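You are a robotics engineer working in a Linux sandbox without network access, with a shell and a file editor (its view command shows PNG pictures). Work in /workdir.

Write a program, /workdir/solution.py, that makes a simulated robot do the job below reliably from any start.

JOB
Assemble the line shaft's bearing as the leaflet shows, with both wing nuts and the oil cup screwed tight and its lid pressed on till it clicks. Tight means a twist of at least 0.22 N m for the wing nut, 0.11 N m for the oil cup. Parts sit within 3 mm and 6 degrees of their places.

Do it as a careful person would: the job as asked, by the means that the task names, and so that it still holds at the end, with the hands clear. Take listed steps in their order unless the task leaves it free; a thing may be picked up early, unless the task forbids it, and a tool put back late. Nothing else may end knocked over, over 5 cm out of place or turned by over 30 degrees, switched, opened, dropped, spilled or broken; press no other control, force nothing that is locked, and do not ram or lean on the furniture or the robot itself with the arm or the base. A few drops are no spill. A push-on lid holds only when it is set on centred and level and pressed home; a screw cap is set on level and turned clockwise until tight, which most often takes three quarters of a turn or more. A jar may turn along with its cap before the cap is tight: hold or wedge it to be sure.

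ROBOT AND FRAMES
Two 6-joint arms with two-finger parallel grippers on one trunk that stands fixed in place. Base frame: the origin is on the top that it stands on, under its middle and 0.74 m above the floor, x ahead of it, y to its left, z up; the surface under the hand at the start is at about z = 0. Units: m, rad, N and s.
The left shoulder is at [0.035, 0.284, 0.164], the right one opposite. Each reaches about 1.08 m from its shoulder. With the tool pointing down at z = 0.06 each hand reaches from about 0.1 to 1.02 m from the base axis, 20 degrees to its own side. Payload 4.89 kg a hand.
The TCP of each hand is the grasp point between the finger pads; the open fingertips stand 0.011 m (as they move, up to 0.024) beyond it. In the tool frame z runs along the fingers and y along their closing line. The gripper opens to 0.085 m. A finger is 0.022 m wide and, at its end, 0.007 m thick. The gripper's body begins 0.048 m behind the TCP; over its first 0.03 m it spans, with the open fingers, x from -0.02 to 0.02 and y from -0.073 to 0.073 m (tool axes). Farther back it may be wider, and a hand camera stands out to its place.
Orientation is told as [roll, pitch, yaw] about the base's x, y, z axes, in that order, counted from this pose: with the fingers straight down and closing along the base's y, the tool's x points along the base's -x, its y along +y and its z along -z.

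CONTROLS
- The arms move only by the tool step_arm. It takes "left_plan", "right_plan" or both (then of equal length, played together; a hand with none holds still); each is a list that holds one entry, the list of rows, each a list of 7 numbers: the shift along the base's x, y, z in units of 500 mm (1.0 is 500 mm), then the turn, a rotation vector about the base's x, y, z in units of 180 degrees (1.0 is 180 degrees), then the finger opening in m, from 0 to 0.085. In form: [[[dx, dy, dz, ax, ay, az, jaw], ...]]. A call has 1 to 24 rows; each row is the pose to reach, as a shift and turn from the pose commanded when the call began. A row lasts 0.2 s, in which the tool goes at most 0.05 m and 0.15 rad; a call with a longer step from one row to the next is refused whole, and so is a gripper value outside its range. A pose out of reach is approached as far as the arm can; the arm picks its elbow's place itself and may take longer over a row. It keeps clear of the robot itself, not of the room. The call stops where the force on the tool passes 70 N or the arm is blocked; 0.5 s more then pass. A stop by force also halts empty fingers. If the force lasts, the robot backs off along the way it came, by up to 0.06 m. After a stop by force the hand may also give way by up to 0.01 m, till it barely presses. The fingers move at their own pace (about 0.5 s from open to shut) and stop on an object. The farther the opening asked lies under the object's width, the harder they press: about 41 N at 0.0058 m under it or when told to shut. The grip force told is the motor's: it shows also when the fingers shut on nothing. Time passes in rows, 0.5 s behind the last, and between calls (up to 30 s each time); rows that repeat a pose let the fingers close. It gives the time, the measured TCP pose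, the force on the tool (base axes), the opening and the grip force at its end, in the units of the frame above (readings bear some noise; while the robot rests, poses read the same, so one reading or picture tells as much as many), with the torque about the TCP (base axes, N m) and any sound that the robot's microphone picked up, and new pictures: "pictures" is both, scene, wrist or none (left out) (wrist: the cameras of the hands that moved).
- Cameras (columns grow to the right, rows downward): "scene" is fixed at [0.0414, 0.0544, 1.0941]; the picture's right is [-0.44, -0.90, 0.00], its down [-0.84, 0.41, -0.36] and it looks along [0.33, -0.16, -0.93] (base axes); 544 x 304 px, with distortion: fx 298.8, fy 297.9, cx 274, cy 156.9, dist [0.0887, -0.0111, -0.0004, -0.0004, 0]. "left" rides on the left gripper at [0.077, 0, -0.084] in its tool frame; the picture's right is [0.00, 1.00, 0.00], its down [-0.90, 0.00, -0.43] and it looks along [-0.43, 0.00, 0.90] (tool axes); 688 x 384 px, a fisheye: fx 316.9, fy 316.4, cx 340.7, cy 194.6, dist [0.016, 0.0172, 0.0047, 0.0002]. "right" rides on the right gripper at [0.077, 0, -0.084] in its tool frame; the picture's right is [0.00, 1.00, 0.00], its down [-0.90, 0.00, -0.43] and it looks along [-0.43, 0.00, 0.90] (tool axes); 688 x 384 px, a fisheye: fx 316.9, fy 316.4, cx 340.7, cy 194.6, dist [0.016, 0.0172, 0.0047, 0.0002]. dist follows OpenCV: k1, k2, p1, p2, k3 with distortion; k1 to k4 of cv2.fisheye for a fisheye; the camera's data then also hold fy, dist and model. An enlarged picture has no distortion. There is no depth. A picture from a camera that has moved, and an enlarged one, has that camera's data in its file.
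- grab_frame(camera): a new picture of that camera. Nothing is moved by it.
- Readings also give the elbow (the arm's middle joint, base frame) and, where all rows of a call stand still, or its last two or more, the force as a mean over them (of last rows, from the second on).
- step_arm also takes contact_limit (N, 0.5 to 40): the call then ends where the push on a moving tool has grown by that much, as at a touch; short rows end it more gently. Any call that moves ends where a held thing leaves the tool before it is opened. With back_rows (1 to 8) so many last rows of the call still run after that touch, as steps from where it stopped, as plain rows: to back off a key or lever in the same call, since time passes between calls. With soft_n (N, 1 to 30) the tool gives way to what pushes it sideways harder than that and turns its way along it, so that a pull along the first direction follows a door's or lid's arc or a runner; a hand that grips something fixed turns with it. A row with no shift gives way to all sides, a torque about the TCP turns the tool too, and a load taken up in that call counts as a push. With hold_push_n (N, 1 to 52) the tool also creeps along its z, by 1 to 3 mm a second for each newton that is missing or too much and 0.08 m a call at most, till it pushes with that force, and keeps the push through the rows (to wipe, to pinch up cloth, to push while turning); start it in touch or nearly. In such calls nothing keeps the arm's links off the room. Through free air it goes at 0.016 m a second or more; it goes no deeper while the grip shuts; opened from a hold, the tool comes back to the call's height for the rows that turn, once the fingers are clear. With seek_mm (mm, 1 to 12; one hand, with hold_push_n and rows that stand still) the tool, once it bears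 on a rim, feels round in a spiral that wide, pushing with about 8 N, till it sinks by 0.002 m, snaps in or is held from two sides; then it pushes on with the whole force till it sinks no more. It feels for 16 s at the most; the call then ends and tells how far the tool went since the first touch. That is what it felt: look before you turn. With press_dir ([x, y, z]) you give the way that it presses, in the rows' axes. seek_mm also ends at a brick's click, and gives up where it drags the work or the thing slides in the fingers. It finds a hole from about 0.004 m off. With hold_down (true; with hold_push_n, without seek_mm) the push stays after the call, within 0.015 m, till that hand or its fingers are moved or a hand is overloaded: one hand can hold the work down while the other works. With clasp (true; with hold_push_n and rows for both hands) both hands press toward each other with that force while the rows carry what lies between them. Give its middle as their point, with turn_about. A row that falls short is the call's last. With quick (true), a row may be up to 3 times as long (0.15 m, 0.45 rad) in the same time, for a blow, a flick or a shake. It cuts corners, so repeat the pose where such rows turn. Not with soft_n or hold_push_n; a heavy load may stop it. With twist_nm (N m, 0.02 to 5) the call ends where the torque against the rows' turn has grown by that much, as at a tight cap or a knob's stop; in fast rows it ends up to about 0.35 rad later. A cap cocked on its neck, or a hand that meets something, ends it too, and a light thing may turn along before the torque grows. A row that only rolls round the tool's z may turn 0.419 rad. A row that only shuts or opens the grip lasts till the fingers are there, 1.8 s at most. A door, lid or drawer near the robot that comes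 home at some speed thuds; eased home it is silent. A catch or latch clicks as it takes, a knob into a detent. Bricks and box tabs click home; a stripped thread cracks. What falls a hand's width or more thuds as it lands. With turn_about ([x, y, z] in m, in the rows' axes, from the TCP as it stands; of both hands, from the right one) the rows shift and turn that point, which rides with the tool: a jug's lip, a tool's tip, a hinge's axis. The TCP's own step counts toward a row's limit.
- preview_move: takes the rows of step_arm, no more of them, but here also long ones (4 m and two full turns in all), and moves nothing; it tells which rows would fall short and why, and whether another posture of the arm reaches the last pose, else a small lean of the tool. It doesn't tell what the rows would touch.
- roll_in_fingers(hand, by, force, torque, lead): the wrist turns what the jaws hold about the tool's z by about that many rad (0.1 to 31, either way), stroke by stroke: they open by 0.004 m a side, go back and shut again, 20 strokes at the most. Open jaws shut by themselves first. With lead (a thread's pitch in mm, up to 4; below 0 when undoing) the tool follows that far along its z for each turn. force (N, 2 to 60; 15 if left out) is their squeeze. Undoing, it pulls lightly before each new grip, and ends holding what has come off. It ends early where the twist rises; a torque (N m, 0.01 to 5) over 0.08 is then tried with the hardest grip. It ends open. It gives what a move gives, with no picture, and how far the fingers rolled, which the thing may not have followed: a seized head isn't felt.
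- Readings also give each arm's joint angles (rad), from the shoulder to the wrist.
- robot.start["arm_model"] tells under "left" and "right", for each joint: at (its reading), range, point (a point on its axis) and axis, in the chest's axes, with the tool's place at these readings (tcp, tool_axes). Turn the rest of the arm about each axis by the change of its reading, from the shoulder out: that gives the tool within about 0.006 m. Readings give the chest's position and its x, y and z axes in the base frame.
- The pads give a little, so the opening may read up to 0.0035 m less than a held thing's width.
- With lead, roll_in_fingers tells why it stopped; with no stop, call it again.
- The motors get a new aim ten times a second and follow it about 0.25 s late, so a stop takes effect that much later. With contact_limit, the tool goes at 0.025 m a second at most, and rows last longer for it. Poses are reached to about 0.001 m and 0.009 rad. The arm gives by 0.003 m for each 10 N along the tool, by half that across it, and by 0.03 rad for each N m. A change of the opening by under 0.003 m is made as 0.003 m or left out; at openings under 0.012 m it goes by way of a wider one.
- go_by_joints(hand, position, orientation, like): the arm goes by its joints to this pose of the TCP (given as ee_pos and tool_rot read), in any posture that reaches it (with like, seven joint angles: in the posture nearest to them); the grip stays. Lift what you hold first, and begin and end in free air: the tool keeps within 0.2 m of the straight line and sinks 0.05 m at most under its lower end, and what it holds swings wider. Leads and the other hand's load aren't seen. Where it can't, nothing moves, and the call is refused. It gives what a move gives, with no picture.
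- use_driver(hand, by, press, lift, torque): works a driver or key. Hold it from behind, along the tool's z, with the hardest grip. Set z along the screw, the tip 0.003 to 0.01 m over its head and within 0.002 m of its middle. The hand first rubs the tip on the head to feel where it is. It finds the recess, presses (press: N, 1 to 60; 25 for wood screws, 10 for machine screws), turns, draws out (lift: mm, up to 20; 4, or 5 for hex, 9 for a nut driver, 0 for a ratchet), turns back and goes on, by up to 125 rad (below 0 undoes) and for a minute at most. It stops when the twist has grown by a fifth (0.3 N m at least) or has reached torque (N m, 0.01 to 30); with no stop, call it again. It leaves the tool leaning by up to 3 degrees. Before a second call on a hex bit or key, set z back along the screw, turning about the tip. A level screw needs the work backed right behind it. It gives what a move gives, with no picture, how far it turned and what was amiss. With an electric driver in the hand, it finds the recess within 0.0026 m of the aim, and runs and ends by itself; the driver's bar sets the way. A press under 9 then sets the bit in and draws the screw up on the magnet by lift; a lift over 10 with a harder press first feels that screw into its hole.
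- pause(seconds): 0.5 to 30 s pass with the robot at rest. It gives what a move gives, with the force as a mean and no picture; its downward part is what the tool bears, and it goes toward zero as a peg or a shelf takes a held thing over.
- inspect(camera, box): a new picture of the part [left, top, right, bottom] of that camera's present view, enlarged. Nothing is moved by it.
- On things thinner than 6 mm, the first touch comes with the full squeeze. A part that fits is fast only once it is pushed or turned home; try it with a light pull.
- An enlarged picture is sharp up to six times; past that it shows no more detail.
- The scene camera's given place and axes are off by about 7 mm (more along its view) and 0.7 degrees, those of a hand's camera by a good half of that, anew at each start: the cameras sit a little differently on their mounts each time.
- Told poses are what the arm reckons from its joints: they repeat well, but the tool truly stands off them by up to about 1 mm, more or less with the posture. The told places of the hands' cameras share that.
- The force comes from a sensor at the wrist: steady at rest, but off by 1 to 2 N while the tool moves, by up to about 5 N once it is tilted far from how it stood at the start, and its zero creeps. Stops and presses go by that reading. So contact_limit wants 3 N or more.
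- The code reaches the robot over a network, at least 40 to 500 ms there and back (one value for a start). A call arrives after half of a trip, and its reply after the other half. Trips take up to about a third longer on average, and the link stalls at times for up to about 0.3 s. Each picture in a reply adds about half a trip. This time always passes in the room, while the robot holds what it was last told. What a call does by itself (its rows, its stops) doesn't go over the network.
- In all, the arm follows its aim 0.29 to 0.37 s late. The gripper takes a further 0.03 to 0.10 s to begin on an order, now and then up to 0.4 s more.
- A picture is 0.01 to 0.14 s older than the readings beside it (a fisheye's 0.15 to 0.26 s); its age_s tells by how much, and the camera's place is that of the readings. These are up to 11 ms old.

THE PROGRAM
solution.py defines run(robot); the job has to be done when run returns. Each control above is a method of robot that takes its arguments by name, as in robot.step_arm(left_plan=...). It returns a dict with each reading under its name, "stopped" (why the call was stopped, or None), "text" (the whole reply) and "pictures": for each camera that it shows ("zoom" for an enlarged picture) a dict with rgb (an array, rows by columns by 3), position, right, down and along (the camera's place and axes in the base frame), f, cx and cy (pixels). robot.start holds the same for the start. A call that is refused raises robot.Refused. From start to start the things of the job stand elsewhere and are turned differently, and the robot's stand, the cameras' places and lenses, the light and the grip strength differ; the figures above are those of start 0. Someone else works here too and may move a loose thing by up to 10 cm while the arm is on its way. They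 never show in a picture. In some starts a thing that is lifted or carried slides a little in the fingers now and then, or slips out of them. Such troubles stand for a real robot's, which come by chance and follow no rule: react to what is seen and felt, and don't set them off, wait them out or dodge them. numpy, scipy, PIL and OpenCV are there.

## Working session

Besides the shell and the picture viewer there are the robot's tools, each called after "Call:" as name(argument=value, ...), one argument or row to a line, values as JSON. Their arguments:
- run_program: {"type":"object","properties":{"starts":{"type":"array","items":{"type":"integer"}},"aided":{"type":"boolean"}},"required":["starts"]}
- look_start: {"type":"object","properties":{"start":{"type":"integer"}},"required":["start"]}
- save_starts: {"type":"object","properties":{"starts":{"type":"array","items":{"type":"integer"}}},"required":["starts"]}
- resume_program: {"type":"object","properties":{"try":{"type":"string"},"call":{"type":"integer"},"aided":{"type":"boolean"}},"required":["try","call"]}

Start 0 reads:
t: 0.0
left_ee_pos: [0.5254, 0.1977, 0.3196]
left_tool_rot: [0.0, 0.0, 0.0]
left_contact_force: [0.0, 0.0, 0.0]
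left_torque: [0.0, 0.0, 0.0]
left_gripper_width: 0.0853
left_grip_force: 0.2
left_joint angles: [0.183, 0.016, 0.0, 1.625, 1.642, 1.571, 0.183]
left_elbow: [0.0651, 0.4121, 0.589]
right_ee_pos: [0.6135, -0.3932, 0.3324]
right_tool_rot: [-0.002, 0.0, 0.0]
right_contact_force: [0.0, 0.0, 0.0]
right_torque: [0.0, 0.0, 0.0]
right_gripper_width: 0.0853
right_grip_force: 0.1
right_joint angles: [-0.195, 0.108, 0.0, 1.492, 1.602, 1.573, -0.195]
right_elbow: [0.1062, -0.422, 0.587]
chest position: [-0.0001, 0.0002, 0.1642]
chest axes: [[1.0, -0.0002, 0.0], [0.0002, 1.0, 0.0], [0.0, 0.0, 1.0]]
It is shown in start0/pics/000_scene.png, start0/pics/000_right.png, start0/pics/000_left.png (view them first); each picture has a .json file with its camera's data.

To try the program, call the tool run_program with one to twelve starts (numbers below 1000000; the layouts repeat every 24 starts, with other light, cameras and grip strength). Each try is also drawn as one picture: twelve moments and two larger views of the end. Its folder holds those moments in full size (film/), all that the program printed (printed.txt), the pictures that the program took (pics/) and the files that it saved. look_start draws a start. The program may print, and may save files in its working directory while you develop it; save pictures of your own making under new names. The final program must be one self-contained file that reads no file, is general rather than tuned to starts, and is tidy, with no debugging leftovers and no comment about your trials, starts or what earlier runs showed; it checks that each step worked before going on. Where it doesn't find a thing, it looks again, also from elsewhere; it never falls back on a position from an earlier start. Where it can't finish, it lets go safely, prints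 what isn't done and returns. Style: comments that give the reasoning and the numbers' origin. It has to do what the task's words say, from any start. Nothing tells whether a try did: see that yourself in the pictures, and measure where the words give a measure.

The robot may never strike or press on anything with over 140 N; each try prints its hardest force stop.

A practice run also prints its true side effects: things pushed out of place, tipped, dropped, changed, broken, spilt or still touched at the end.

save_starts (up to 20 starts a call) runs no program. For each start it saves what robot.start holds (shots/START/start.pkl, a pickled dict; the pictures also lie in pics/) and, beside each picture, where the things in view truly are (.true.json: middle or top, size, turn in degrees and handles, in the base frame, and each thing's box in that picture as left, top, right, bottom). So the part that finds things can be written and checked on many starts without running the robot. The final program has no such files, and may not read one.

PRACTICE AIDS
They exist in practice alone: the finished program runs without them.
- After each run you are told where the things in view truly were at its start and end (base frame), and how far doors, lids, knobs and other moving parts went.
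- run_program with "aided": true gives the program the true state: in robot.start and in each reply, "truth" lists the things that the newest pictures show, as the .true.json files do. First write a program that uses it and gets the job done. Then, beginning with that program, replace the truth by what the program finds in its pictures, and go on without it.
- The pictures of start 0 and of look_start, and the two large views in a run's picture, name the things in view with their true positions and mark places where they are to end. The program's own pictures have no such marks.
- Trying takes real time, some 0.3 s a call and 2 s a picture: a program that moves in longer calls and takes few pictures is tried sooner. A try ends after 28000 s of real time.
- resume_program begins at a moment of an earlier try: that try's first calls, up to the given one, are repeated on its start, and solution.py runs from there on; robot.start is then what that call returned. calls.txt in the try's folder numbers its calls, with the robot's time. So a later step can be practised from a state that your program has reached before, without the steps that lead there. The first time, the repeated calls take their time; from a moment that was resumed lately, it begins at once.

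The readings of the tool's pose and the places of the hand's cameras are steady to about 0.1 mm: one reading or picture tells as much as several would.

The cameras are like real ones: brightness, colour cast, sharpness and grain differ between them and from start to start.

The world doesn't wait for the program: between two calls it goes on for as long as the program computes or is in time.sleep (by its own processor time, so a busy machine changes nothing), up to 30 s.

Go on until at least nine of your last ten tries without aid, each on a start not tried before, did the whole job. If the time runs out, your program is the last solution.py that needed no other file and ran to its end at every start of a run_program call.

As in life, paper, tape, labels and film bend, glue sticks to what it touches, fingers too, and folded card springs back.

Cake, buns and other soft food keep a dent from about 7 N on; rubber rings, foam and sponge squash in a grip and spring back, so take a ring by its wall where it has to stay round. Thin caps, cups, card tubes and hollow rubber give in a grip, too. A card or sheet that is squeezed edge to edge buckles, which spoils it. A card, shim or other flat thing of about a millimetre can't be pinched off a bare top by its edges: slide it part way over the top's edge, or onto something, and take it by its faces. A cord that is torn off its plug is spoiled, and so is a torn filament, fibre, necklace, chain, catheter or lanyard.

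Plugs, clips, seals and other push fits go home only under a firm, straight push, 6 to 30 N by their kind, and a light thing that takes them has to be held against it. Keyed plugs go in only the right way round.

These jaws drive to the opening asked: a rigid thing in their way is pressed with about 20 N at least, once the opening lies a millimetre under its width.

```bash
cd /workdir; ls -laR . | head -50; cat start0/pics/*.json; nproc; free -g; python3 -c "import cv2, scipy, numpy, sys; print(cv2.__version__, scipy.__version__, numpy.__version__, sys.version)"
```

```text
.:
total 16
drwxr-xr-x  4 agent agent 4096 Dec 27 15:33 .
drwxr-xr-x 22 root  root  4096 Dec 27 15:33 ..
drwxr-xr-x  2 agent agent 4096 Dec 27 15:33 pics
drwxr-xr-x  3 agent agent 4096 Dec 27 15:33 start0

./pics:
total 8
drwxr-xr-x 2 agent agent 4096 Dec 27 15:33 .
drwxr-xr-x 4 agent agent 4096 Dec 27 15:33 ..

./start0:
total 12
drwxr-xr-x 3 agent agent 4096 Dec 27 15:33 .
drwxr-xr-x 4 agent agent 4096 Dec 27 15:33 ..
drwxr-xr-x 2 agent agent 4096 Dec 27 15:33 pics

./start0/pics:
total 1096
drwxr-xr-x 2 agent agent   4096 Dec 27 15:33 .
drwxr-xr-x 3 agent agent   4096 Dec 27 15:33 ..
-rw-r--r-- 1 agent agent    265 Jan  1  1970 000_left.json
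-rw-r--r-- 1 agent agent 417990 Jan  1  1970 000_left.png
-rw-r--r-- 1 agent agent    269 Jan  1  1970 000_right.json
-rw-r--r-- 1 agent agent 369086 Jan  1  1970 000_right.png
-rw-r--r-- 1 agent agent    279 Jan  1  1970 000_scene.json
-rw-r--r-- 1 agent agent 303673 Jan  1  1970 000_scene.png
{"position": [0.4483, 0.1983, 0.4039], "right": [0.0, 1.0, -0.0005], "down": [0.903, 0.0002, 0.4297], "along": [0.4297, -0.0005, -0.903], "f": 316.9, "cx": 340.7, "cy": 194.6, "fy": 316.4, "dist": [0.016, 0.0172, 0.0047, 0.0002], "model": "fisheye", "age_s": 0.225}{"position": [0.5367, -0.3929, 0.4175], "right": [-0.0, 1.0, -0.0017], "down": [0.9032, 0.0007, 0.4292], "along": [0.4292, -0.0015, -0.9032], "f": 316.9, "cx": 340.7, "cy": 194.6, "fy": 316.4, "dist": [0.016, 0.0172, 0.0047, 0.0002], "model": "fisheye", "age_s": 0.235}{"position": [0.0414, 0.0544, 1.0941], "right": [-0.4384, -0.8988, 0.0], "down": [-0.8373, 0.4084, -0.3635], "along": [0.3267, -0.1593, -0.9316], "f": 298.8, "cx": 274.0, "cy": 156.9, "fy": 297.9, "dist": [0.0887, -0.0111, -0.0004, -0.0004, 0], "model": "radial", "age_s": 0.089}2
               total        used        free      shared  buff/cache   available
Mem:               3           0           3           0           0           3
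Swap:              0           0           0
4.12.0 1.16.1 2.3.5 3.13.15 (main, Aug  5 2026, 12:25:43) [GCC 15.3.0]
```

View /workdir/start0/pics/000_scene.png

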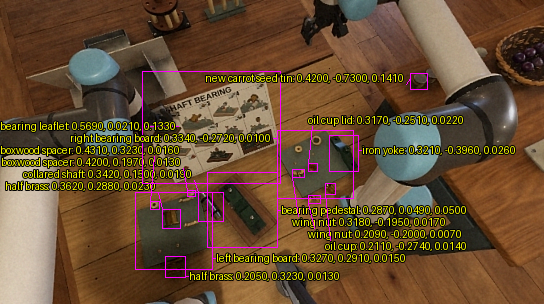

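View /workdir/start0/pics/000_right.png

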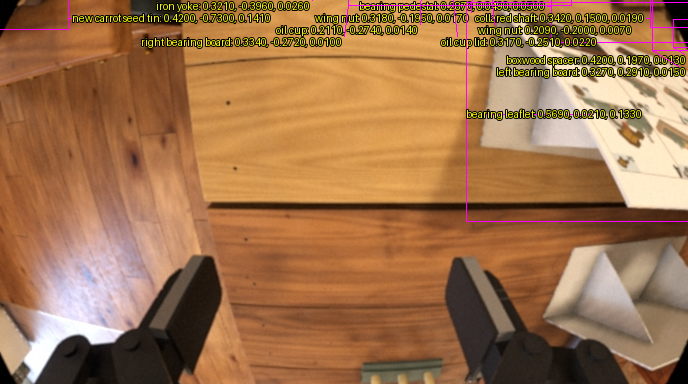

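View /workdir/start0/pics/000_left.png

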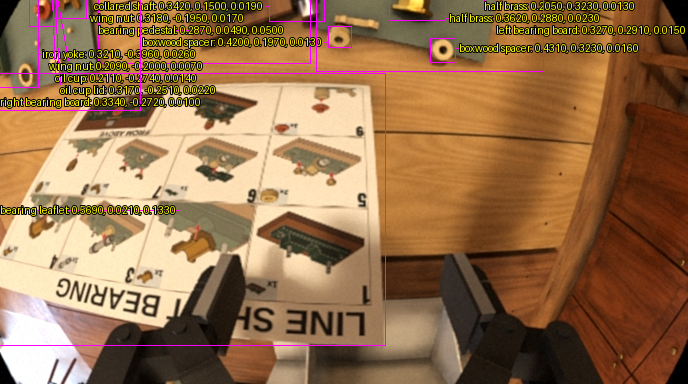

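Call:
save_starts(
  starts=[0,1,2,3,4,5,6,7,8,9,10,11],
)

```text
shots/0: start.pkl, pics/000_scene.true.json, pics/000_right.true.json, pics/000_left.true.json
shots/1: start.pkl, pics/000_scene.true.json, pics/000_right.true.json, pics/000_left.true.json
shots/2: start.pkl, pics/000_scene.true.json, pics/000_right.true.json, pics/000_left.true.json
shots/3: start.pkl, pics/000_scene.true.json, pics/000_right.true.json, pics/000_left.true.json
shots/4: start.pkl, pics/000_scene.true.json, pics/000_right.true.json, pics/000_left.true.json
shots/5: start.pkl, pics/000_scene.true.json, pics/000_right.true.json, pics/000_left.true.json
shots/6: start.pkl, pics/000_scene.true.json, pics/000_right.true.json, pics/000_left.true.json
shots/7: start.pkl, pics/000_scene.true.json, pics/000_right.true.json, pics/000_left.true.json
shots/8: start.pkl, pics/000_scene.true.json, pics/000_right.true.json, pics/000_left.true.json
shots/9: start.pkl, pics/000_scene.true.json, pics/000_right.true.json, pics/000_left.true.json
shots/10: start.pkl, pics/000_scene.true.json, pics/000_right.true.json, pics/000_left.true.json
shots/11: start.pkl, pics/000_scene.true.json, pics/000_right.true.json, pics/000_left.true.json
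```

Call:
look_start(
  start=1,
)

```text
t: 0.0
left_ee_pos: [0.5483, 0.1197, 0.2567]
left_tool_rot: [0.0, 0.0, 0.0]
left_contact_force: [0.0, 0.0, 0.0]
left_torque: [0.0, 0.0, 0.0]
left_gripper_width: 0.0851
left_grip_force: 0.0
left_joint angles: [0.316, 0.176, 0.0, 1.609, 1.785, 1.571, 0.316]
left_elbow: [0.1289, 0.3901, 0.582]
right_ee_pos: [0.6404, -0.3499, 0.273]
right_tool_rot: [0.0, 0.0, 0.0]
right_contact_force: [0.0, 0.0, 0.0]
right_torque: [0.0, 0.0, 0.0]
right_gripper_width: 0.0851
right_grip_force: 0.0
right_joint angles: [-0.112, 0.195, 0.0, 1.543, 1.738, 1.571, -0.112]
right_elbow: [0.1429, -0.4218, 0.581]
chest position: [-0.0001, -0.0, 0.1641]
chest axes: [[1.0, 0.0, 0.0], [0.0, 1.0, 0.0], [0.0, 0.0, 1.0]]
pictures: runs/002_start1/pics/000_scene.png, runs/002_start1/pics/000_right.png, runs/002_start1/pics/000_left.png
```

```bash
cd /workdir; ls shots/0 shots/0/pics; cat shots/0/pics/000_scene.true.json; echo; python3 -c "
import pickle
d=pickle.load(open('shots/0/start.pkl','rb'))
for k,v in d.items():
    if k!='pictures': print(k,':',v)
print({k:list(v.keys()) for k,v in d['pictures'].items()})
"
```

```text
shots/0:
pics
start.pkl

shots/0/pics:
000_left.json
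000_left.png
000_left.true.json
000_right.json
000_right.png
000_right.true.json
000_scene.json
000_scene.png
000_scene.true.json
{"time_s": 0.0, "things": [{"name": "bearing pedestal", "centre": [0.287, 0.049, 0.05], "size": [0.24, 0.13, 0.1], "yaw": -165.0, "tilt": 0, "foot_top_z": [0.0, 0.1], "box": [207, 172, 277, 247]}, {"name": "half brass", "centre": [0.205, 0.323, 0.013], "size": [0.05, 0.052, 0.025], "yaw": 172.0, "tilt": 0, "foot_top_z": [0.0, 0.025], "box": [165, 256, 185, 277]}, {"name": "half brass", "centre": [0.362, 0.288, 0.023], "size": [0.05, 0.052, 0.025], "yaw": 81.0, "tilt": 180, "foot_top_z": [0.01, 0.035], "box": [162, 209, 180, 228]}, {"name": "collared shaft", "centre": [0.342, 0.15, 0.019], "size": [0.036, 0.11, 0.036], "yaw": 103.0, "tilt": 155, "foot_top_z": [-0.007, 0.044], "box": [198, 192, 223, 221]}, {"name": "boxwood spacer", "centre": [0.42, 0.197, 0.013], "size": [0.024, 0.024, 0.012], "yaw": 55.0, "tilt": 43, "foot_top_z": [-0.003, 0.029], "box": [187, 190, 195, 196]}, {"name": "boxwood spacer", "centre": [0.431, 0.323, 0.016], "size": [0.024, 0.024, 0.012], "yaw": -121.0, "tilt": 0, "foot_top_z": [0.01, 0.022], "box": [150, 201, 159, 209]}, {"name": "iron yoke", "centre": [0.321, -0.396, 0.026], "size": [0.15, 0.04, 0.039], "yaw": -178.0, "tilt": 22, "foot_top_z": [0.0, 0.051], "box": [329, 135, 358, 171]}, {"name": "wing nut", "centre": [0.318, -0.195, 0.017], "size": [0.044, 0.018, 0.025], "yaw": 79.0, "tilt": 112, "foot_top_z": [0.004, 0.03], "box": [292, 169, 304, 177]}, {"name": "wing nut", "centre": [0.209, -0.2, 0.007], "size": [0.044, 0.018, 0.025], "yaw": -112.0, "tilt": 112, "foot_top_z": [-0.006, 0.02], "box": [308, 195, 320, 203]}, {"name": "oil cup", "centre": [0.211, -0.274, 0.014], "size": [0.03, 0.03, 0.038], "yaw": 154.0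, "tilt": 58, "foot_top_z": [-0.013, 0.042], "box": [325, 183, 335, 194]}, {"name": "oil cup lid", "centre": [0.317, -0.251, 0.022], "size": [0.032, 0.032, 0.023], "yaw": 163.0, "tilt": 0, "foot_top_z": [0.01, 0.033], "box": [308, 163, 317, 171]}, {"name": "bearing leaflet", "centre": [0.569, 0.021, 0.133], "size": [0.42, 0.193, 0.265], "yaw": -92.0, "tilt": 0, "foot_top_z": [0.0, 0.265], "box": [142, 71, 280, 183]}, {"name": "left bearing board", "centre": [0.327, 0.291, 0.015], "size": [0.22, 0.2, 0.029], "yaw": -99.0, "tilt": 0, "foot_top_z": [0.0, 0.029], "box": [135, 192, 212, 269]}, {"name": "new carrot seed tin", "centre": [0.42, -0.73, 0.141], "size": [0.046, 0.044, 0.041], "yaw": -74.0, "tilt": 0, "foot_top_z": [0.12, 0.161], "box": [410, 73, 427, 89]}, {"name": "right bearing board", "centre": [0.334, -0.272, 0.01], "size": [0.22, 0.2, 0.019], "yaw": -88.0, "tilt": 0, "foot_top_z": [0.0, 0.019], "box": [277, 130, 353, 198]}]}
stopped : None
text : t: 0.0
left_ee_pos: [0.5254, 0.1977, 0.3196]
left_tool_rot: [0.0, 0.0, 0.0]
left_contact_force: [0.0, 0.0, 0.0]
left_torque: [0.0, 0.0, 0.0]
left_gripper_width: 0.0853
left_grip_force: 0.2
left_joint angles: [0.183, 0.016, 0.0, 1.625, 1.642, 1.571, 0.183]
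left_elbow: [0.0651, 0.4121, 0.589]
right_ee_pos: [0.6135, -0.3932, 0.3324]
right_tool_rot: [-0.002, 0.0, 0.0]
right_contact_force: [0.0, 0.0, 0.0]
right_torque: [0.0, 0.0, 0.0]
right_gripper_width: 0.0853
right_grip_force: 0.1
right_joint angles: [-0.195, 0.108, 0.0, 1.492, 1.602, 1.573, -0.195]
right_elbow: [0.1062, -0.422, 0.587]
chest position: [-0.0001, 0.0002, 0.1642]
chest axes: [[1.0, -0.0002, 0.0], [0.0002, 1.0, 0.0], [0.0, 0.0, 1.0]]
t : 0.0
left_ee_pos : [0.5254, 0.1977, 0.3196]
left_tool_rot : [0.0, 0.0, 0.0]
left_contact_force : [0.0, 0.0, 0.0]
left_torque : [0.0, 0.0, 0.0]
left_gripper_width : 0.0853
left_grip_force : 0.2
left_joint angles : [0.183, 0.016, 0.0, 1.625, 1.642, 1.571, 0.183]
left_elbow : [0.0651, 0.4121, 0.589]
right_ee_pos : [0.6135, -0.3932, 0.3324]
right_tool_rot : [-0.002, 0.0, 0.0]
right_contact_force : [0.0, 0.0, 0.0]
right_torque : [0.0, 0.0, 0.0]
right_gripper_width : 0.0853
right_grip_force : 0.1
right_joint angles : [-0.195, 0.108, 0.0, 1.492, 1.602, 1.573, -0.195]
right_elbow : [0.1062, -0.422, 0.587]
chest position : [-0.0001, 0.0002, 0.1642]
chest axes : [[1.0, -0.0002, 0.0], [0.0002, 1.0, 0.0], [0.0, 0.0, 1.0]]
arm_model : {'left': {'at': [0.18256, 0.01571, 0.0, 1.62525, 1.64166, 1.57062, 0.18256], 'range': [[-2.96706, 2.96706], [-1.65806, 1.95477], [0.0, 0.0], [0.03491, 2.86234], [-1.15192, 4.76475], [-2.96706, 2.96706], [-3.05433, 3.05433]], 'point': [[0.06, 0.42, 0.0], [0.0349, 0.2843, 0.0], [0.0349, 0.2843, 0.0], [0.0653, 0.4119, 0.425], [0.4498, 0.3409, 0.3975], [0.4268, 0.216, 0.3975], [0.5252, 0.1978, 0.2976]], 'axis': [[0.0, 0.0, -1.0], [0.1816, 0.9834, 0.0], [0.0, 0.0, 0.0], [0.1816, 0.9834, 0.0], [-0.1816, -0.9834, 0.0], [0.9834, -0.1816, 0.0006], [-0.0006, 0.0002, 1.0]], 'slides': [False, False, False, False, False, False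, False], 'tcp': [0.5253, 0.1978, 0.1555], 'tool_axes': [[-1.0, 0.0001, -0.0006], [0.0001, 1.0, -0.0002], [0.0006, -0.0002, -1.0]]}, 'right': {'at': [-0.19513, 0.10856, 0.0, 1.49295, 1.60186, 1.57202, -0.1953], 'range': [[-2.96706, 2.96706], [-1.65806, 1.95477], [0.0, 0.0], [0.03491, 2.86234], [-1.15192, 4.76475], [-2.96706, 2.96706], [-3.05433, 3.05433]], 'point': [[0.06, -0.42, 0.0], [0.0868, -0.2846, 0.0], [0.0868, -0.2846, 0.0], [0.1065, -0.4221, 0.4225], [0.4909, -0.498, 0.4105], [0.5155, -0.3734, 0.4105], [0.6136, -0.3929, 0.3105]], 'axis': [[0.0, 0.0, 1.0], [0.1939, 0.981, 0.0], [0.0, 0.0, 0.0], [0.1939, 0.981, 0.0], [-0.1939, -0.981, 0.0], [-0.981, 0.1939, -0.0004], [0.0001, -0.0013, -1.0]], 'slides': [False, False, False, False, False, False, False], 'tcp': [0.6136, -0.3931, 0.1685], 'tool_axes': [[-1.0, -0.0002, -0.0001], [-0.0002, 1.0, -0.0013], [0.0001, -0.0013, -1.0]]}}
{'scene': ['position', 'right', 'down', 'along', 'f', 'cx', 'cy', 'fy', 'dist', 'model', 'age_s', 'rgb'], 'right': ['position', 'right', 'down', 'along', 'f', 'cx', 'cy', 'fy', 'dist', 'model', 'age_s', 'rgb'], 'left': ['position', 'right', 'down', 'along', 'f', 'cx', 'cy', 'fy', 'dist', 'model', 'age_s', 'rgb']}
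```

View /workdir/runs/002_start1/pics/000_scene.png

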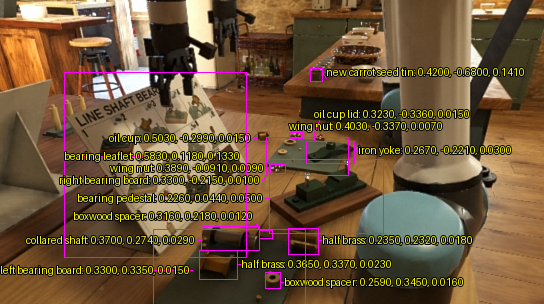

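Call:
save_starts(
  starts=[12,13,14,15,16,17,18,19,20,21,22,23,24,25],
)

```text
shots/12: start.pkl, pics/000_scene.true.json, pics/000_right.true.json, pics/000_left.true.json
shots/13: start.pkl, pics/000_scene.true.json, pics/000_right.true.json, pics/000_left.true.json
shots/14: start.pkl, pics/000_scene.true.json, pics/000_right.true.json, pics/000_left.true.json
shots/15: start.pkl, pics/000_scene.true.json, pics/000_right.true.json, pics/000_left.true.json
shots/16: start.pkl, pics/000_scene.true.json, pics/000_right.true.json, pics/000_left.true.json
shots/17: start.pkl, pics/000_scene.true.json, pics/000_right.true.json, pics/000_left.true.json
shots/18: start.pkl, pics/000_scene.true.json, pics/000_right.true.json, pics/000_left.true.json
shots/19: start.pkl, pics/000_scene.true.json, pics/000_right.true.json, pics/000_left.true.json
shots/20: start.pkl, pics/000_scene.true.json, pics/000_right.true.json, pics/000_left.true.json
shots/21: start.pkl, pics/000_scene.true.json, pics/000_right.true.json, pics/000_left.true.json
shots/22: start.pkl, pics/000_scene.true.json, pics/000_right.true.json, pics/000_left.true.json
shots/23: start.pkl, pics/000_scene.true.json, pics/000_right.true.json, pics/000_left.true.json
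shots/24: start.pkl, pics/000_scene.true.json, pics/000_right.true.json, pics/000_left.true.json
shots/25: start.pkl, pics/000_scene.true.json, pics/000_right.true.json, pics/000_left.true.json
```

```bash
cd /workdir; mkdir -p tmp; cat > tmp/a.py <<'E'
import pickle, json, numpy as np, cv2, glob
ims=[]
for s in range(26):
    d=pickle.load(open(f'shots/{s}/start.pkl','rb'))
    p=d['pictures']['scene']
    im=cv2.resize(p['rgb'][:,:,::-1],(544,304)).copy()
    cv2.putText(im,str(s),(5,20),0,0.7,(0,255,255),2)
    ims.append(im)
    print(s,p['rgb'].shape,np.round(p['position'],2),round(p['f']),d['pictures']['left']['rgb'].shape,d['pictures']['left']['model'],round(d['pictures']['left']['f']),d['left_ee_pos'],d['right_ee_pos'],d['chest position'])
for k in range(2):
    cv2.imwrite(f'tmp/scenes{k}.png',np.vstack([np.hstack(ims[k*12+3*r:k*12+3*r+3]) for r in range(4)]))
E
python3 tmp/a.py
```

```text
0 (304, 544, 3) [0.04 0.05 1.09] 299 (384, 688, 3) fisheye 317 [0.5254, 0.1977, 0.3196] [0.6135, -0.3932, 0.3324] [-0.0001, 0.0002, 0.1642]
1 (304, 544, 3) [0.09 0.86 0.49] 396 (384, 688, 3) fisheye 317 [0.5483, 0.1197, 0.2567] [0.6404, -0.3499, 0.273] [-0.0001, -0.0, 0.1641]
2 (304, 544, 3) [ 0.01 -0.09  1.05] 241 (384, 688, 3) fisheye 317 [0.6984, 0.3723, 0.257] [0.5375, -0.16, 0.3215] [0.0001, -0.0001, 0.1641]
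3 (304, 544, 3) [ 0.12 -0.75  0.54] 365 (384, 688, 3) fisheye 317 [0.5037, 0.3434, 0.2556] [0.5409, -0.1474, 0.2859] [0.0001, 0.0, 0.1641]
4 (304, 544, 3) [0.24 0.88 0.54] 320 (384, 688, 3) fisheye 317 [0.6071, 0.2409, 0.352] [0.6394, -0.2495, 0.305] [0.0, -0.0002, 0.1639]
5 (304, 544, 3) [-0.    0.76  0.4 ] 410 (384, 688, 3) fisheye 317 [0.4743, 0.0195, 0.2869] [0.437, -0.45, 0.3023] [0.0, 0.0, 0.1641]
6 (304, 544, 3) [-0.05 -1.25  0.47] 410 (384, 688, 3) fisheye 317 [0.5457, 0.1307, 0.3343] [0.5525, -0.4619, 0.2662] [-0.0002, -0.0001, 0.1639]
7 (304, 544, 3) [-0.06 -0.74  0.5 ] 406 (384, 688, 3) fisheye 317 [0.5429, 0.3255, 0.2881] [0.5136, -0.225, 0.3081] [-0.0, -0.0, 0.1639]
8 (304, 544, 3) [-0.04 -0.09  1.05] 391 (384, 688, 3) fisheye 317 [0.5612, -0.0034, 0.3044] [0.469, -0.4384, 0.2665] [0.0, -0.0001, 0.1641]
9 (304, 544, 3) [-0.08  0.86  0.56] 354 (384, 688, 3) fisheye 317 [0.5282, 0.2991, 0.2699] [0.5562, -0.069, 0.2577] [0.0001, 0.0001, 0.164]
10 (304, 544, 3) [0.02 0.87 0.39] 382 (384, 688, 3) fisheye 317 [0.5136, 0.2255, 0.3589] [0.6289, -0.3524, 0.3167] [-0.0001, -0.0001, 0.164]
11 (304, 544, 3) [-0.1  -0.02  0.83] 214 (384, 688, 3) fisheye 317 [0.4742, -0.0215, 0.2605] [0.3145, -0.7869, 0.3414] [-0.0001, -0.0, 0.164]
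12 (304, 544, 3) [ 0.17 -0.79  0.42] 396 (384, 688, 3) fisheye 317 [0.6816, 0.3903, 0.2548] [0.5998, -0.2162, 0.267] [-0.0, 0.0001, 0.164]
13 (304, 544, 3) [-0.1   0.84  0.52] 330 (384, 688, 3) fisheye 317 [0.5116, 0.2299, 0.3556] [0.5167, -0.2188, 0.3374] [0.0, -0.0001, 0.1641]
14 (304, 544, 3) [-0.09  0.01  0.84] 196 (384, 688, 3) fisheye 317 [0.6743, 0.2631, 0.2673] [0.5137, -0.2249, 0.3313] [0.0002, 0.0001, 0.1641]
15 (304, 544, 3) [0.01 0.91 0.42] 371 (384, 688, 3) fisheye 317 [0.6184, 0.3844, 0.2665] [0.5429, -0.1418, 0.2561] [-0.0, -0.0, 0.1638]
16 (304, 544, 3) [0.03 0.87 0.53] 368 (384, 688, 3) fisheye 317 [0.5663, 0.2616, 0.3592] [0.6569, -0.2028, 0.2572] [0.0001, -0.0, 0.1642]
17 (304, 544, 3) [-0.06  0.01  1.05] 338 (384, 688, 3) fisheye 317 [0.6027, 0.2273, 0.2835] [0.6342, -0.2518, 0.2737] [-0.0002, -0.0, 0.1641]
18 (304, 544, 3) [-0.01 -0.74  0.52] 372 (384, 688, 3) fisheye 317 [0.5955, 0.2606, 0.2806] [0.5118, -0.2292, 0.3075] [-0.0, 0.0001, 0.1641]
19 (304, 544, 3) [ 0.06 -0.85  0.52] 379 (384, 688, 3) fisheye 317 [0.5453, 0.1305, 0.3276] [0.5408, -0.3832, 0.2652] [-0.0001, 0.0001, 0.164]
20 (304, 544, 3) [-0.01 -0.11  1.06] 276 (384, 688, 3) fisheye 317 [0.6061, 0.1464, 0.2909] [0.5823, -0.3448, 0.2679] [0.0001, -0.0001, 0.164]
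21 (304, 544, 3) [ 0.04 -0.95  0.55] 410 (384, 688, 3) fisheye 317 [0.5574, 0.0639, 0.3188] [0.6201, -0.4781, 0.3449] [-0.0001, 0.0, 0.1639]
22 (304, 544, 3) [ 0.05 -0.34  1.07] 410 (384, 688, 3) fisheye 317 [0.4716, -0.0527, 0.289] [0.4852, -0.4837, 0.3242] [0.0001, -0.0001, 0.1638]
23 (304, 544, 3) [-0.08  0.79  0.42] 381 (384, 688, 3) fisheye 317 [0.5569, 0.0737, 0.3093] [0.6312, -0.4099, 0.2848] [0.0002, 0.0001, 0.164]
24 (304, 544, 3) [0.1  0.76 0.54] 334 (384, 688, 3) fisheye 317 [0.5436, 0.1382, 0.3497] [0.6393, -0.3321, 0.2869] [-0.0, -0.0, 0.164]
25 (304, 544, 3) [0.16 0.86 0.41] 383 (384, 688, 3) fisheye 317 [0.5514, 0.1036, 0.3365] [0.5066, -0.2413, 0.267] [0.0001, -0.0001, 0.1641]
```

View /workdir/tmp/scenes0.png

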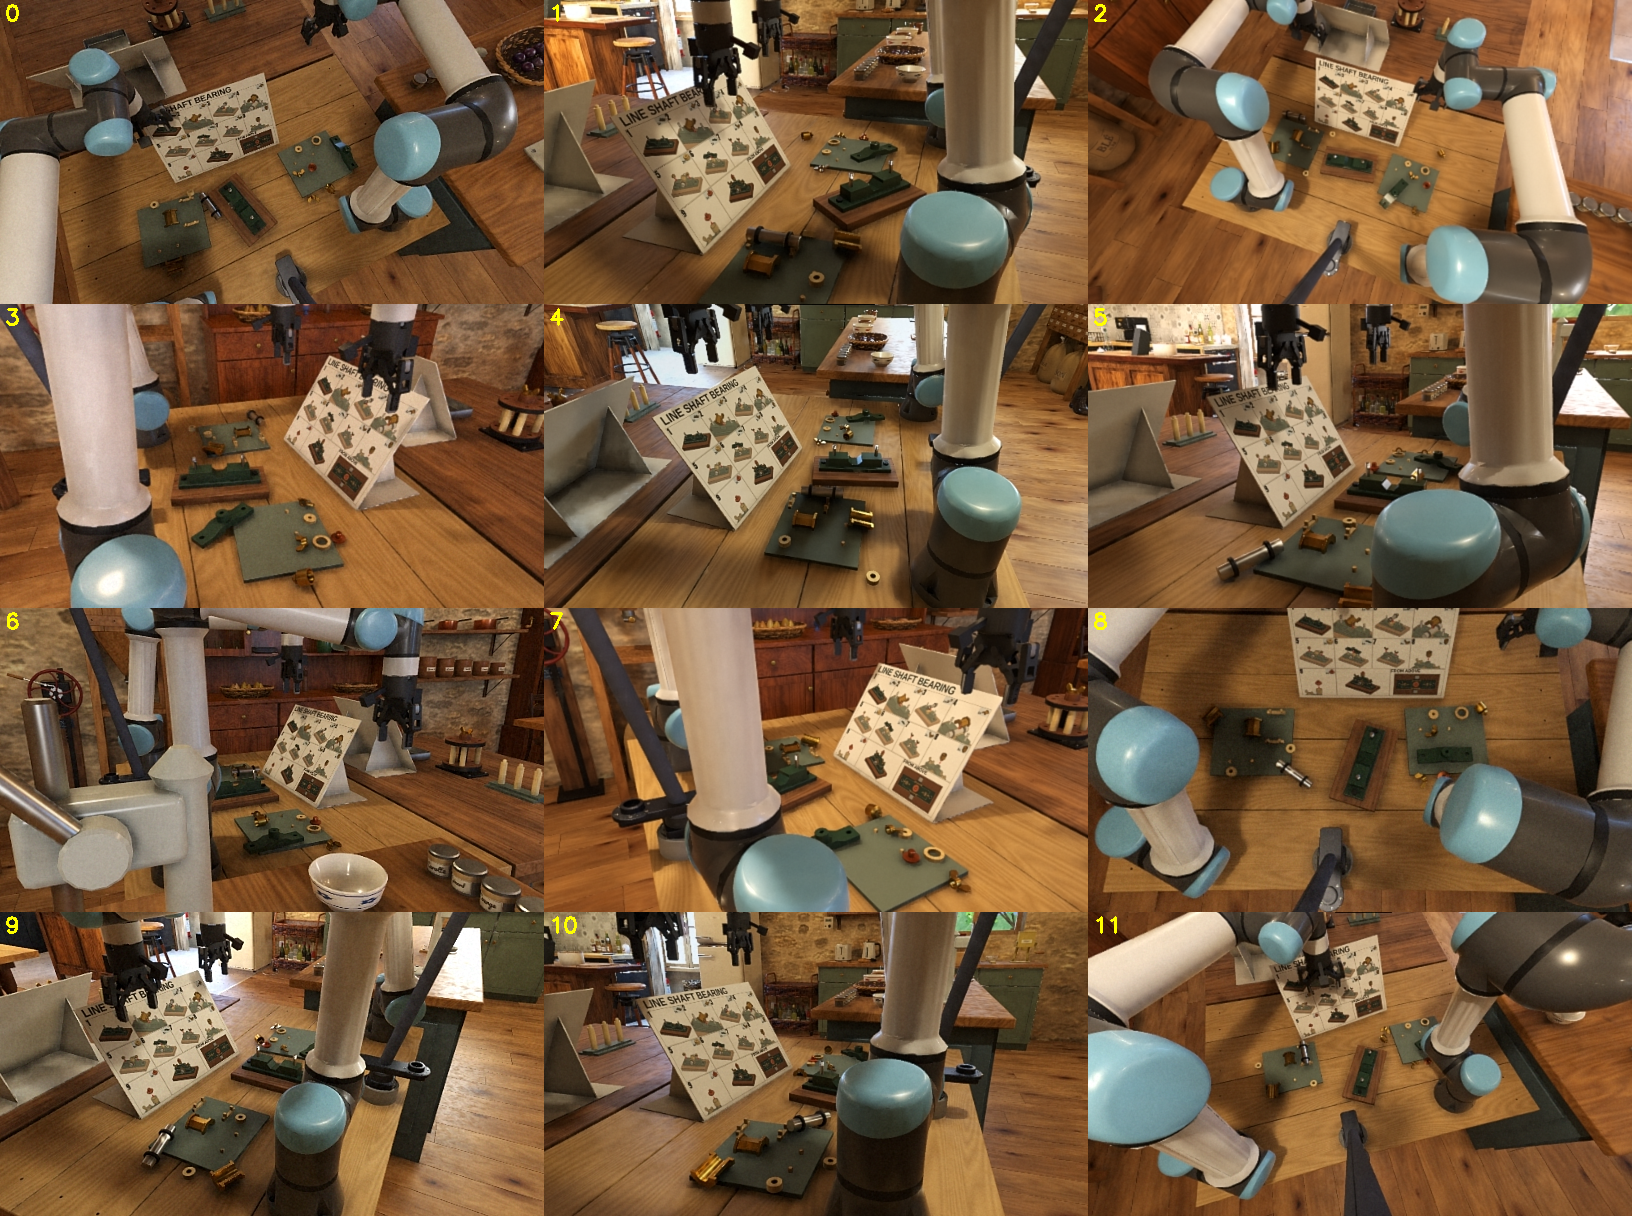

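```bash
cd /workdir; cat > tmp/a.py <<'E'
import json, glob
T={}
for s in range(26):
    th={}
    for c in ['scene','left','right']:
        for t in json.load(open(f'shots/{s}/pics/000_{c}.true.json'))['things']:
            th[(t['name'],tuple(t['centre']))]=t
    T[s]=list(th.values())
names=sorted({t['name'] for s in T for t in T[s]})
print(names)
for n in ['bearing pedestal','bearing leaflet','left bearing board','right bearing board','half brass','collared shaft','boxwood spacer','iron yoke','wing nut','oil cup','oil cup lid']:
    print('==',n, {tuple(t['size']) for s in T for t in T[s] if t['name']==n})
    for s in range(24):
        print(s,' | '.join('%.3f %.3f %.3f y%d t%d'%(*t['centre'],t['yaw'],t['tilt']) for t in T[s] if t['name']==n),end=' ;; ')
    print()
E
python3 tmp/a.py
```

```text
['bearing leaflet', 'bearing pedestal', 'boxwood spacer', 'cabbage seed drawer', 'collared shaft', 'half brass', 'iron yoke', 'lantern leaflet', 'left bearing board', 'new carrot seed tin', 'oil cup', 'oil cup lid', 'right bearing board', 'stone dish', 'wing nut']
== bearing pedestal {(0.24, 0.13, 0.1)}
0 0.287 0.049 0.050 y-165 t0 ;; 1 0.226 0.044 0.050 y-128 t0 ;; 2 0.319 0.077 0.050 y98 t0 ;; 3 0.238 0.049 0.050 y171 t0 ;; 4 0.280 0.076 0.050 y-171 t0 ;; 5 0.260 -0.068 0.050 y3 t0 ;; 6 0.285 -0.039 0.050 y-177 t0 ;; 7 0.235 0.095 0.050 y-164 t0 ;; 8 0.261 -0.081 0.050 y163 t0 ;; 9 0.295 0.047 0.050 y-1 t0 ;; 10 0.200 -0.001 0.050 y167 t0 ;; 11 0.229 -0.106 0.050 y151 t0 ;; 12 0.318 0.068 0.050 y-134 t0 ;; 13 0.242 0.066 0.050 y-93 t0 ;; 14 0.229 0.005 0.050 y-24 t0 ;; 15 0.287 0.063 0.050 y-31 t0 ;; 16 0.309 0.070 0.050 y-59 t0 ;; 17 0.317 0.027 0.050 y174 t0 ;; 18 0.295 0.068 0.050 y39 t0 ;; 19 0.261 0.013 0.050 y-65 t0 ;; 20 0.253 0.008 0.050 y-85 t0 ;; 21 0.303 -0.055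 0.050 y34 t0 ;; 22 0.237 -0.086 0.050 y172 t0 ;; 23 0.240 -0.049 0.050 y-137 t0 ;; 
== bearing leaflet {(0.42, 0.193, 0.265)}
0 0.569 0.021 0.133 y-92 t0 ;; 1 0.583 0.118 0.133 y-92 t0 ;; 2 0.570 0.103 0.133 y-89 t0 ;; 3 0.607 0.075 0.133 y-85 t0 ;; 4 0.591 0.149 0.133 y-99 t0 ;; 5 0.535 -0.076 0.133 y-87 t0 ;; 6 0.571 0.018 0.133 y-86 t0 ;; 7 0.581 0.056 0.133 y-87 t0 ;; 8 0.563 -0.100 0.133 y-90 t0 ;; 9 0.593 0.150 0.133 y-96 t0 ;; 10 0.535 -0.024 0.133 y-99 t0 ;; 11 0.589 -0.069 0.133 y-81 t0 ;; 12 0.602 0.032 0.133 y-84 t0 ;; 13 0.546 0.052 0.133 y-99 t0 ;; 14 0.572 -0.061 0.133 y-90 t0 ;; 15 0.562 0.002 0.133 y-89 t0 ;; 16 0.572 0.006 0.133 y-92 t0 ;; 17 0.572 0.036 0.133 y-92 t0 ;; 18 0.602 0.041 0.133 y-97 t0 ;; 19 0.605 0.013 0.133 y-84 t0 ;; 20 0.525 -0.020 0.133 y-94 t0 ;; 21 0.575 -0.141 0.133 y-90 t0 ;; 22 0.577 -0.017 0.133 y-86 t0 ;; 23 0.567 0.059 0.133 y-93 t0 ;; 
== left bearing board {(0.22, 0.2, 0.029)}
0 0.327 0.291 0.015 y-99 t0 ;; 1 0.330 0.335 0.015 y-90 t0 ;; 2 0.334 0.355 0.015 y-89 t0 ;; 3 0.330 0.335 0.015 y-90 t0 ;; 4 0.338 0.318 0.015 y-91 t0 ;; 5 0.289 0.173 0.015 y-90 t0 ;; 6 0.341 0.244 0.015 y-89 t0 ;; 7 0.330 0.335 0.015 y-90 t0 ;; 8 0.330 0.235 0.015 y-90 t0 ;; 9 0.330 0.333 0.015 y-91 t0 ;; 10 0.280 0.285 0.015 y-90 t0 ;; 11 0.336 0.182 0.015 y-89 t0 ;; 12 0.345 0.330 0.015 y-89 t0 ;; 13 0.280 0.335 0.015 y-90 t0 ;; 14 0.330 0.285 0.015 y-90 t0 ;; 15 0.328 0.338 0.015 y-87 t0 ;; 16 0.330 0.335 0.015 y-90 t0 ;; 17 0.330 0.335 0.015 y-90 t0 ;; 18 0.329 0.342 0.015 y-90 t0 ;; 19 0.330 0.285 0.015 y-90 t0 ;; 20  ;; 21 0.330 0.235 0.015 y-90 t0 ;; 22 0.327 0.179 0.015 y-99 t0 ;; 23 0.331 0.240 0.015 y-90 t0 ;; 
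== right bearing board {(0.22, 0.2, 0.019)}
0 0.334 -0.272 0.010 y-88 t0 ;; 1 0.330 -0.215 0.010 y-90 t0 ;; 2 0.331 -0.195 0.010 y-94 t0 ;; 3 0.329 -0.178 0.010 y-95 t0 ;; 4 0.330 -0.215 0.010 y-90 t0 ;; 5 0.280 -0.365 0.010 y-90 t0 ;; 6 0.331 -0.303 0.010 y-90 t0 ;; 7 0.337 -0.215 0.010 y-85 t0 ;; 8 0.336 -0.309 0.010 y-87 t0 ;; 9 0.334 -0.208 0.010 y-86 t0 ;; 10  ;; 11  ;; 12 0.329 -0.216 0.010 y-92 t0 ;; 13 0.280 -0.215 0.010 y-90 t0 ;; 14 0.329 -0.264 0.010 y-87 t0 ;; 15 0.331 -0.216 0.010 y-96 t0 ;; 16 0.333 -0.219 0.010 y-95 t0 ;; 17 0.336 -0.241 0.010 y-83 t0 ;; 18 0.336 -0.222 0.010 y-87 t0 ;; 19 0.344 -0.282 0.010 y-92 t0 ;; 20 0.280 -0.265 0.010 y-90 t0 ;; 21  ;; 22 0.332 -0.325 0.010 y-99 t0 ;; 23 0.337 -0.309 0.010 y-90 t0 ;; 
== half brass {(0.05, 0.052, 0.025)}
0 0.205 0.323 0.013 y172 t0 | 0.362 0.288 0.023 y81 t180 ;; 1 0.235 0.232 0.018 y-74 t12 | 0.365 0.337 0.023 y90 t180 ;; 2 0.281 0.422 0.024 y115 t4 | 0.369 0.357 0.023 y91 t180 ;; 3 0.252 0.235 0.023 y-130 t0 | 0.365 0.337 0.023 y90 t180 ;; 4 0.244 0.298 0.018 y96 t12 | 0.373 0.319 0.023 y89 t180 ;; 5 0.188 0.300 0.013 y102 t0 | 0.324 0.175 0.023 y90 t180 ;; 6 0.246 0.370 0.013 y106 t0 | 0.376 0.247 0.023 y91 t180 ;; 7 0.443 0.360 0.018 y54 t12 | 0.365 0.337 0.023 y90 t180 ;; 8 0.399 0.350 0.018 y43 t12 | 0.365 0.237 0.023 y90 t180 ;; 9 0.218 0.447 0.013 y-26 t0 | 0.365 0.335 0.023 y89 t180 ;; 10 0.339 0.383 0.019 y170 t11 | 0.315 0.287 0.023 y90 t180 ;; 11 0.245 0.259 0.019 y80 t11 | 0.371 0.184 0.023 y91 t180 ;; 12 0.459 0.415 0.016 y172 t45 | 0.380 0.333 0.023 y91 t180 ;; 13 0.200 0.458 0.018 y-149 t12 | 0.315 0.337 0.023 y90 t180 ;; 14 0.375 0.418 0.016 y74 t45 | 0.365 0.287 0.023 y90 t180 ;; 15 0.275 0.459 0.018 y-127 t12 | 0.363 0.341 0.023 y93 t180 ;; 16 0.420 0.462 0.013 y70 t0 | 0.365 0.337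 0.023 y90 t180 ;; 17 0.339 0.426 0.023 y65 t0 | 0.365 0.337 0.023 y90 t180 ;; 18 0.213 0.452 0.013 y159 t0 | 0.364 0.344 0.023 y90 t180 ;; 19 0.210 0.414 0.013 y-3 t0 | 0.365 0.287 0.023 y90 t180 ;; 20 0.164 0.203 0.018 y88 t12 | 0.321 0.289 0.023 y91 t180 ;; 21 0.387 0.366 0.016 y94 t45 | 0.365 0.237 0.023 y90 t180 ;; 22 0.397 0.280 0.018 y18 t12 | 0.362 0.175 0.023 y81 t180 ;; 23 0.444 0.354 0.013 y30 t0 | 0.366 0.242 0.023 y90 t180 ;; 
== collared shaft {(0.036, 0.11, 0.036)}
0 0.342 0.150 0.019 y103 t155 ;; 1 0.370 0.274 0.029 y-90 t3 ;; 2 0.461 0.410 0.018 y3 t27 ;; 3 0.441 0.446 0.018 y12 t9 ;; 4 0.350 0.216 0.028 y93 t9 ;; 5 0.396 0.276 0.023 y147 t9 ;; 6 0.382 0.183 0.029 y-89 t3 ;; 7 0.243 0.285 0.028 y169 t9 ;; 8 0.228 0.111 0.023 y-34 t9 ;; 9 0.396 0.441 0.023 y-170 t9 ;; 10 0.234 0.171 0.023 y-47 t117 ;; 11 0.377 0.120 0.029 y-89 t2 ;; 12 0.387 0.270 0.029 y-89 t3 ;; 13 0.334 0.197 0.018 y81 t117 ;; 14 0.216 0.123 0.018 y-108 t171 ;; 15 0.371 0.278 0.029 y-87 t3 ;; 16 0.236 0.303 0.024 y-59 t143 ;; 17 0.367 0.213 0.023 y139 t13 ;; 18 0.369 0.281 0.029 y-90 t3 ;; 19 0.370 0.223 0.029 y-90 t3 ;; 20 0.482 0.380 0.018 y14 t81 ;; 21 0.257 0.342 0.023 y-164 t30 ;; 22 0.209 0.112 0.023 y38 t9 ;; 23 0.371 0.178 0.029 y-90 t3 ;; 
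== boxwood spacer {(0.024, 0.024, 0.012)}
0 0.420 0.197 0.013 y55 t43 | 0.431 0.323 0.016 y-121 t0 ;; 1 0.316 0.218 0.012 y-20 t37 | 0.259 0.345 0.016 y-55 t0 ;; 2 0.435 0.205 0.006 y83 t0 | 0.217 0.245 0.006 y-153 t0 ;; 3 0.253 0.359 0.016 y-153 t0 | 0.211 0.443 0.006 y23 t0 ;; 4 0.403 0.394 0.016 y-96 t0 | 0.209 0.444 0.006 y169 t0 ;; 5 0.303 0.080 0.016 y118 t0 | 0.222 0.096 0.016 y159 t0 ;; 6 0.345 0.316 0.016 y-169 t0 | 0.249 0.158 0.016 y35 t0 ;; 7 0.306 0.360 0.016 y-13 t0 ;; 8 0.304 0.126 0.016 y98 t0 | 0.237 0.283 0.016 y82 t0 ;; 9 0.299 0.467 0.006 y-151 t0 | 0.286 0.275 0.016 y-78 t0 ;; 10 0.227 0.390 0.016 y2 t0 | 0.159 0.292 0.006 y18 t0 ;; 11 0.238 0.105 0.016 y22 t0 | 0.376 0.311 0.006 y7 t0 ;; 12 0.217 0.261 0.006 y150 t0 | 0.222 0.409 0.006 y76 t0 ;; 13 0.171 0.252 0.012 y152 t32 | 0.397 0.425 0.006 y56 t0 ;; 14 0.449 0.359 0.006 y-146 t0 | 0.311 0.403 0.012 y-109 t33 ;; 15 0.236 0.322 0.016 y6 t0 | 0.226 0.231 0.012 y-178 t39 ;; 16 0.257 0.416 0.016 y-127 t0 | 0.250 0.344 0.016 y16 t0 ;; 17 0.451 0.383 0.006 y-58 t0 | 0.216 0.339 0.012 y92 t90 ;; 18 0.278 0.251 0.016 y-33 t0 | 0.234 0.283 0.016 y-72 t0 ;; 19 0.213 0.195 0.006 y-41 t0 | 0.215 0.266 0.006 y-124 t0 ;; 20 0.192 0.365 0.016 y87 t0 | 0.194 0.255 0.016 y-177 t0 ;; 21 0.436 0.276 0.013 y-71 t43 | 0.371 0.106 0.006 y-174 t0 ;; 22 0.342 0.120 0.016 y-90 t0 | 0.241 0.261 0.016 y42 t0 ;; 23 0.210 0.362 0.006 y-176 t0 | 0.281 0.162 0.016 y-61 t0 ;; 
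== iron yoke {(0.15, 0.04, 0.039)}
0 0.321 -0.396 0.026 y-178 t22 ;; 1 0.267 -0.221 0.030 y51 t0 ;; 2 0.257 -0.149 0.030 y155 t0 ;; 3 0.214 -0.112 0.027 y-151 t6 ;; 4 0.270 -0.311 0.030 y-158 t0 ;; 5 0.222 -0.378 0.030 y-23 t0 ;; 6 0.278 -0.389 0.030 y-173 t0 ;; 7 0.237 -0.139 0.028 y1 t6 ;; 8 0.286 -0.301 0.030 y-87 t0 ;; 9 0.238 -0.175 0.030 y-109 t0 ;; 10 0.222 -0.362 0.030 y-41 t0 ;; 11 0.316 -0.427 0.030 y-72 t0 ;; 12 0.225 -0.124 0.028 y1 t6 ;; 13 0.234 -0.258 0.030 y-15 t0 ;; 14 0.291 -0.189 0.030 y-146 t0 ;; 15 0.251 -0.289 0.030 y160 t0 ;; 16 0.241 -0.134 0.028 y157 t6 ;; 17 0.219 -0.323 0.027 y-31 t6 ;; 18 0.231 -0.156 0.028 y-174 t6 ;; 19 0.320 -0.329 0.030 y171 t0 ;; 20 0.215 -0.365 0.030 y146 t0 ;; 21 0.219 -0.230 0.028 y2 t6 ;; 22 0.212 -0.330 0.026 y72 t13 ;; 23 0.308 -0.384 0.030 y94 t0 ;; 
== wing nut {(0.044, 0.018, 0.025)}
0 0.318 -0.195 0.017 y79 t112 | 0.209 -0.200 0.007 y-112 t112 ;; 1 0.389 -0.091 0.009 y13 t94 | 0.403 -0.337 0.007 y-180 t112 ;; 2 0.360 -0.207 0.017 y72 t112 | 0.215 -0.256 0.010 y37 t92 ;; 3 0.357 -0.224 0.017 y-109 t112 | 0.419 -0.093 0.017 y123 t113 ;; 4 0.415 -0.092 0.009 y-6 t94 | 0.336 -0.198 0.017 y148 t112 ;; 5 0.291 -0.491 0.007 y24 t112 | 0.364 -0.451 0.017 y13 t113 ;; 6 0.298 -0.210 0.017 y136 t113 | 0.414 -0.437 0.007 y15 t112 ;; 7 0.392 -0.158 0.019 y97 t95 | 0.407 -0.330 0.010 y92 t93 ;; 8 0.355 -0.270 0.017 y138 t112 | 0.218 -0.237 0.009 y-147 t98 ;; 9 0.451 -0.292 0.010 y-172 t93 | 0.343 -0.127 0.017 y-58 t111 ;; 10 0.279 -0.212 0.017 y-71 t112 | 0.361 -0.150 0.012 y178 t154 ;; 11 0.417 -0.250 0.007 y-124 t112 | 0.218 -0.317 0.010 y-61 t129 ;; 12 0.327 -0.142 0.017 y-92 t112 | 0.263 -0.244 0.017 y-104 t112 ;; 13 0.359 -0.092 0.009 y-99 t94 | 0.300 -0.338 0.011 y-18 t135 ;; 14 0.428 -0.135 0.009 y-90 t94 | 0.214 -0.304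 0.008 y-135 t102 ;; 15 0.423 -0.336 0.010 y-87 t92 | 0.295 -0.189 0.017 y-175 t112 ;; 16 0.425 -0.141 0.017 y123 t114 | 0.342 -0.284 0.017 y150 t112 ;; 17 0.356 -0.150 0.017 y-131 t112 | 0.436 -0.139 0.011 y121 t136 ;; 18 0.403 -0.095 0.010 y-28 t93 | 0.371 -0.348 0.009 y-106 t94 ;; 19 0.366 -0.182 0.017 y29 t112 | 0.422 -0.418 0.007 y-2 t112 ;; 20 0.393 -0.171 0.011 y113 t135 | 0.401 -0.298 0.007 y154 t112 ;; 21 0.273 -0.407 0.017 y-167 t112 | 0.407 -0.422 0.016 y38 t132 ;; 22 0.346 -0.462 0.007 y-67 t112 | 0.341 -0.396 0.017 y90 t112 ;; 23 0.422 -0.246 0.017 y35 t113 | 0.348 -0.271 0.017 y-103 t112 ;; 
== oil cup {(0.03, 0.03, 0.038)}
0 0.211 -0.274 0.014 y154 t58 ;; 1 0.503 -0.299 0.015 y-48 t90 ;; 2 0.501 -0.302 0.015 y132 t90 ;; 3 0.324 -0.309 0.014 y-169 t58 ;; 4 0.316 -0.135 0.025 y155 t90 ;; 5 0.249 -0.234 0.014 y109 t58 ;; 6 0.289 -0.272 0.025 y-174 t92 ;; 7 0.397 -0.086 0.018 y94 t101 ;; 8 0.418 -0.411 0.025 y-57 t90 ;; 9 0.461 -0.161 0.015 y49 t90 ;; 10 0.337 -0.403 0.014 y-128 t58 ;; 11 0.366 -0.229 0.014 y-55 t58 ;; 12 0.468 -0.240 0.014 y-2 t58 ;; 13 0.459 -0.282 0.015 y151 t90 ;; 14 0.421 -0.414 0.015 y165 t90 ;; 15 0.456 -0.213 0.015 y-56 t64 ;; 16 0.217 -0.217 0.014 y173 t58 ;; 17 0.372 -0.320 0.025 y-127 t92 ;; 18 0.344 -0.201 0.025 y-174 t92 ;; 19 0.520 -0.224 0.015 y-151 t91 ;; 20 0.301 -0.231 0.025 y-30 t92 ;; 21 0.429 -0.242 0.025 y99 t92 ;; 22 0.440 -0.462 0.014 y18 t60 ;; 23 0.407 -0.413 0.025 y133 t92 ;; 
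== oil cup lid {(0.032, 0.032, 0.023)}
0 0.317 -0.251 0.022 y163 t0 ;; 1 0.323 -0.336 0.015 y-74 t46 ;; 2 0.339 -0.272 0.022 y138 t0 ;; 3 0.443 -0.223 0.012 y21 t0 ;; 4 0.392 -0.320 0.022 y82 t0 ;; 5 0.379 -0.262 0.022 y-115 t0 ;; 6 0.427 -0.318 0.022 y6 t0 ;; 7 0.369 -0.248 0.022 y-177 t0 ;; 8 0.224 -0.296 0.015 y119 t41 ;; 9 0.407 -0.120 0.022 y-101 t0 ;; 10 0.354 -0.260 0.023 y-73 t8 ;; 11 0.220 -0.377 0.013 y146 t11 ;; 12 0.216 -0.214 0.013 y-20 t11 ;; 13 0.286 -0.151 0.022 y-127 t0 ;; 14 0.342 -0.295 0.022 y-46 t0 ;; 15 0.221 -0.176 0.015 y35 t33 ;; 16 0.440 -0.303 0.013 y-24 t11 ;; 17 0.414 -0.245 0.022 y-104 t0 ;; 18 0.284 -0.327 0.022 y54 t0 ;; 19 0.351 -0.257 0.022 y156 t0 ;; 20 0.235 -0.206 0.022 y-50 t0 ;; 21 0.270 -0.319 0.022 y-8 t0 ;; 22 0.291 -0.346 0.022 y21 t0 ;; 23 0.224 -0.362 0.015 y-45 t33 ;; 
```

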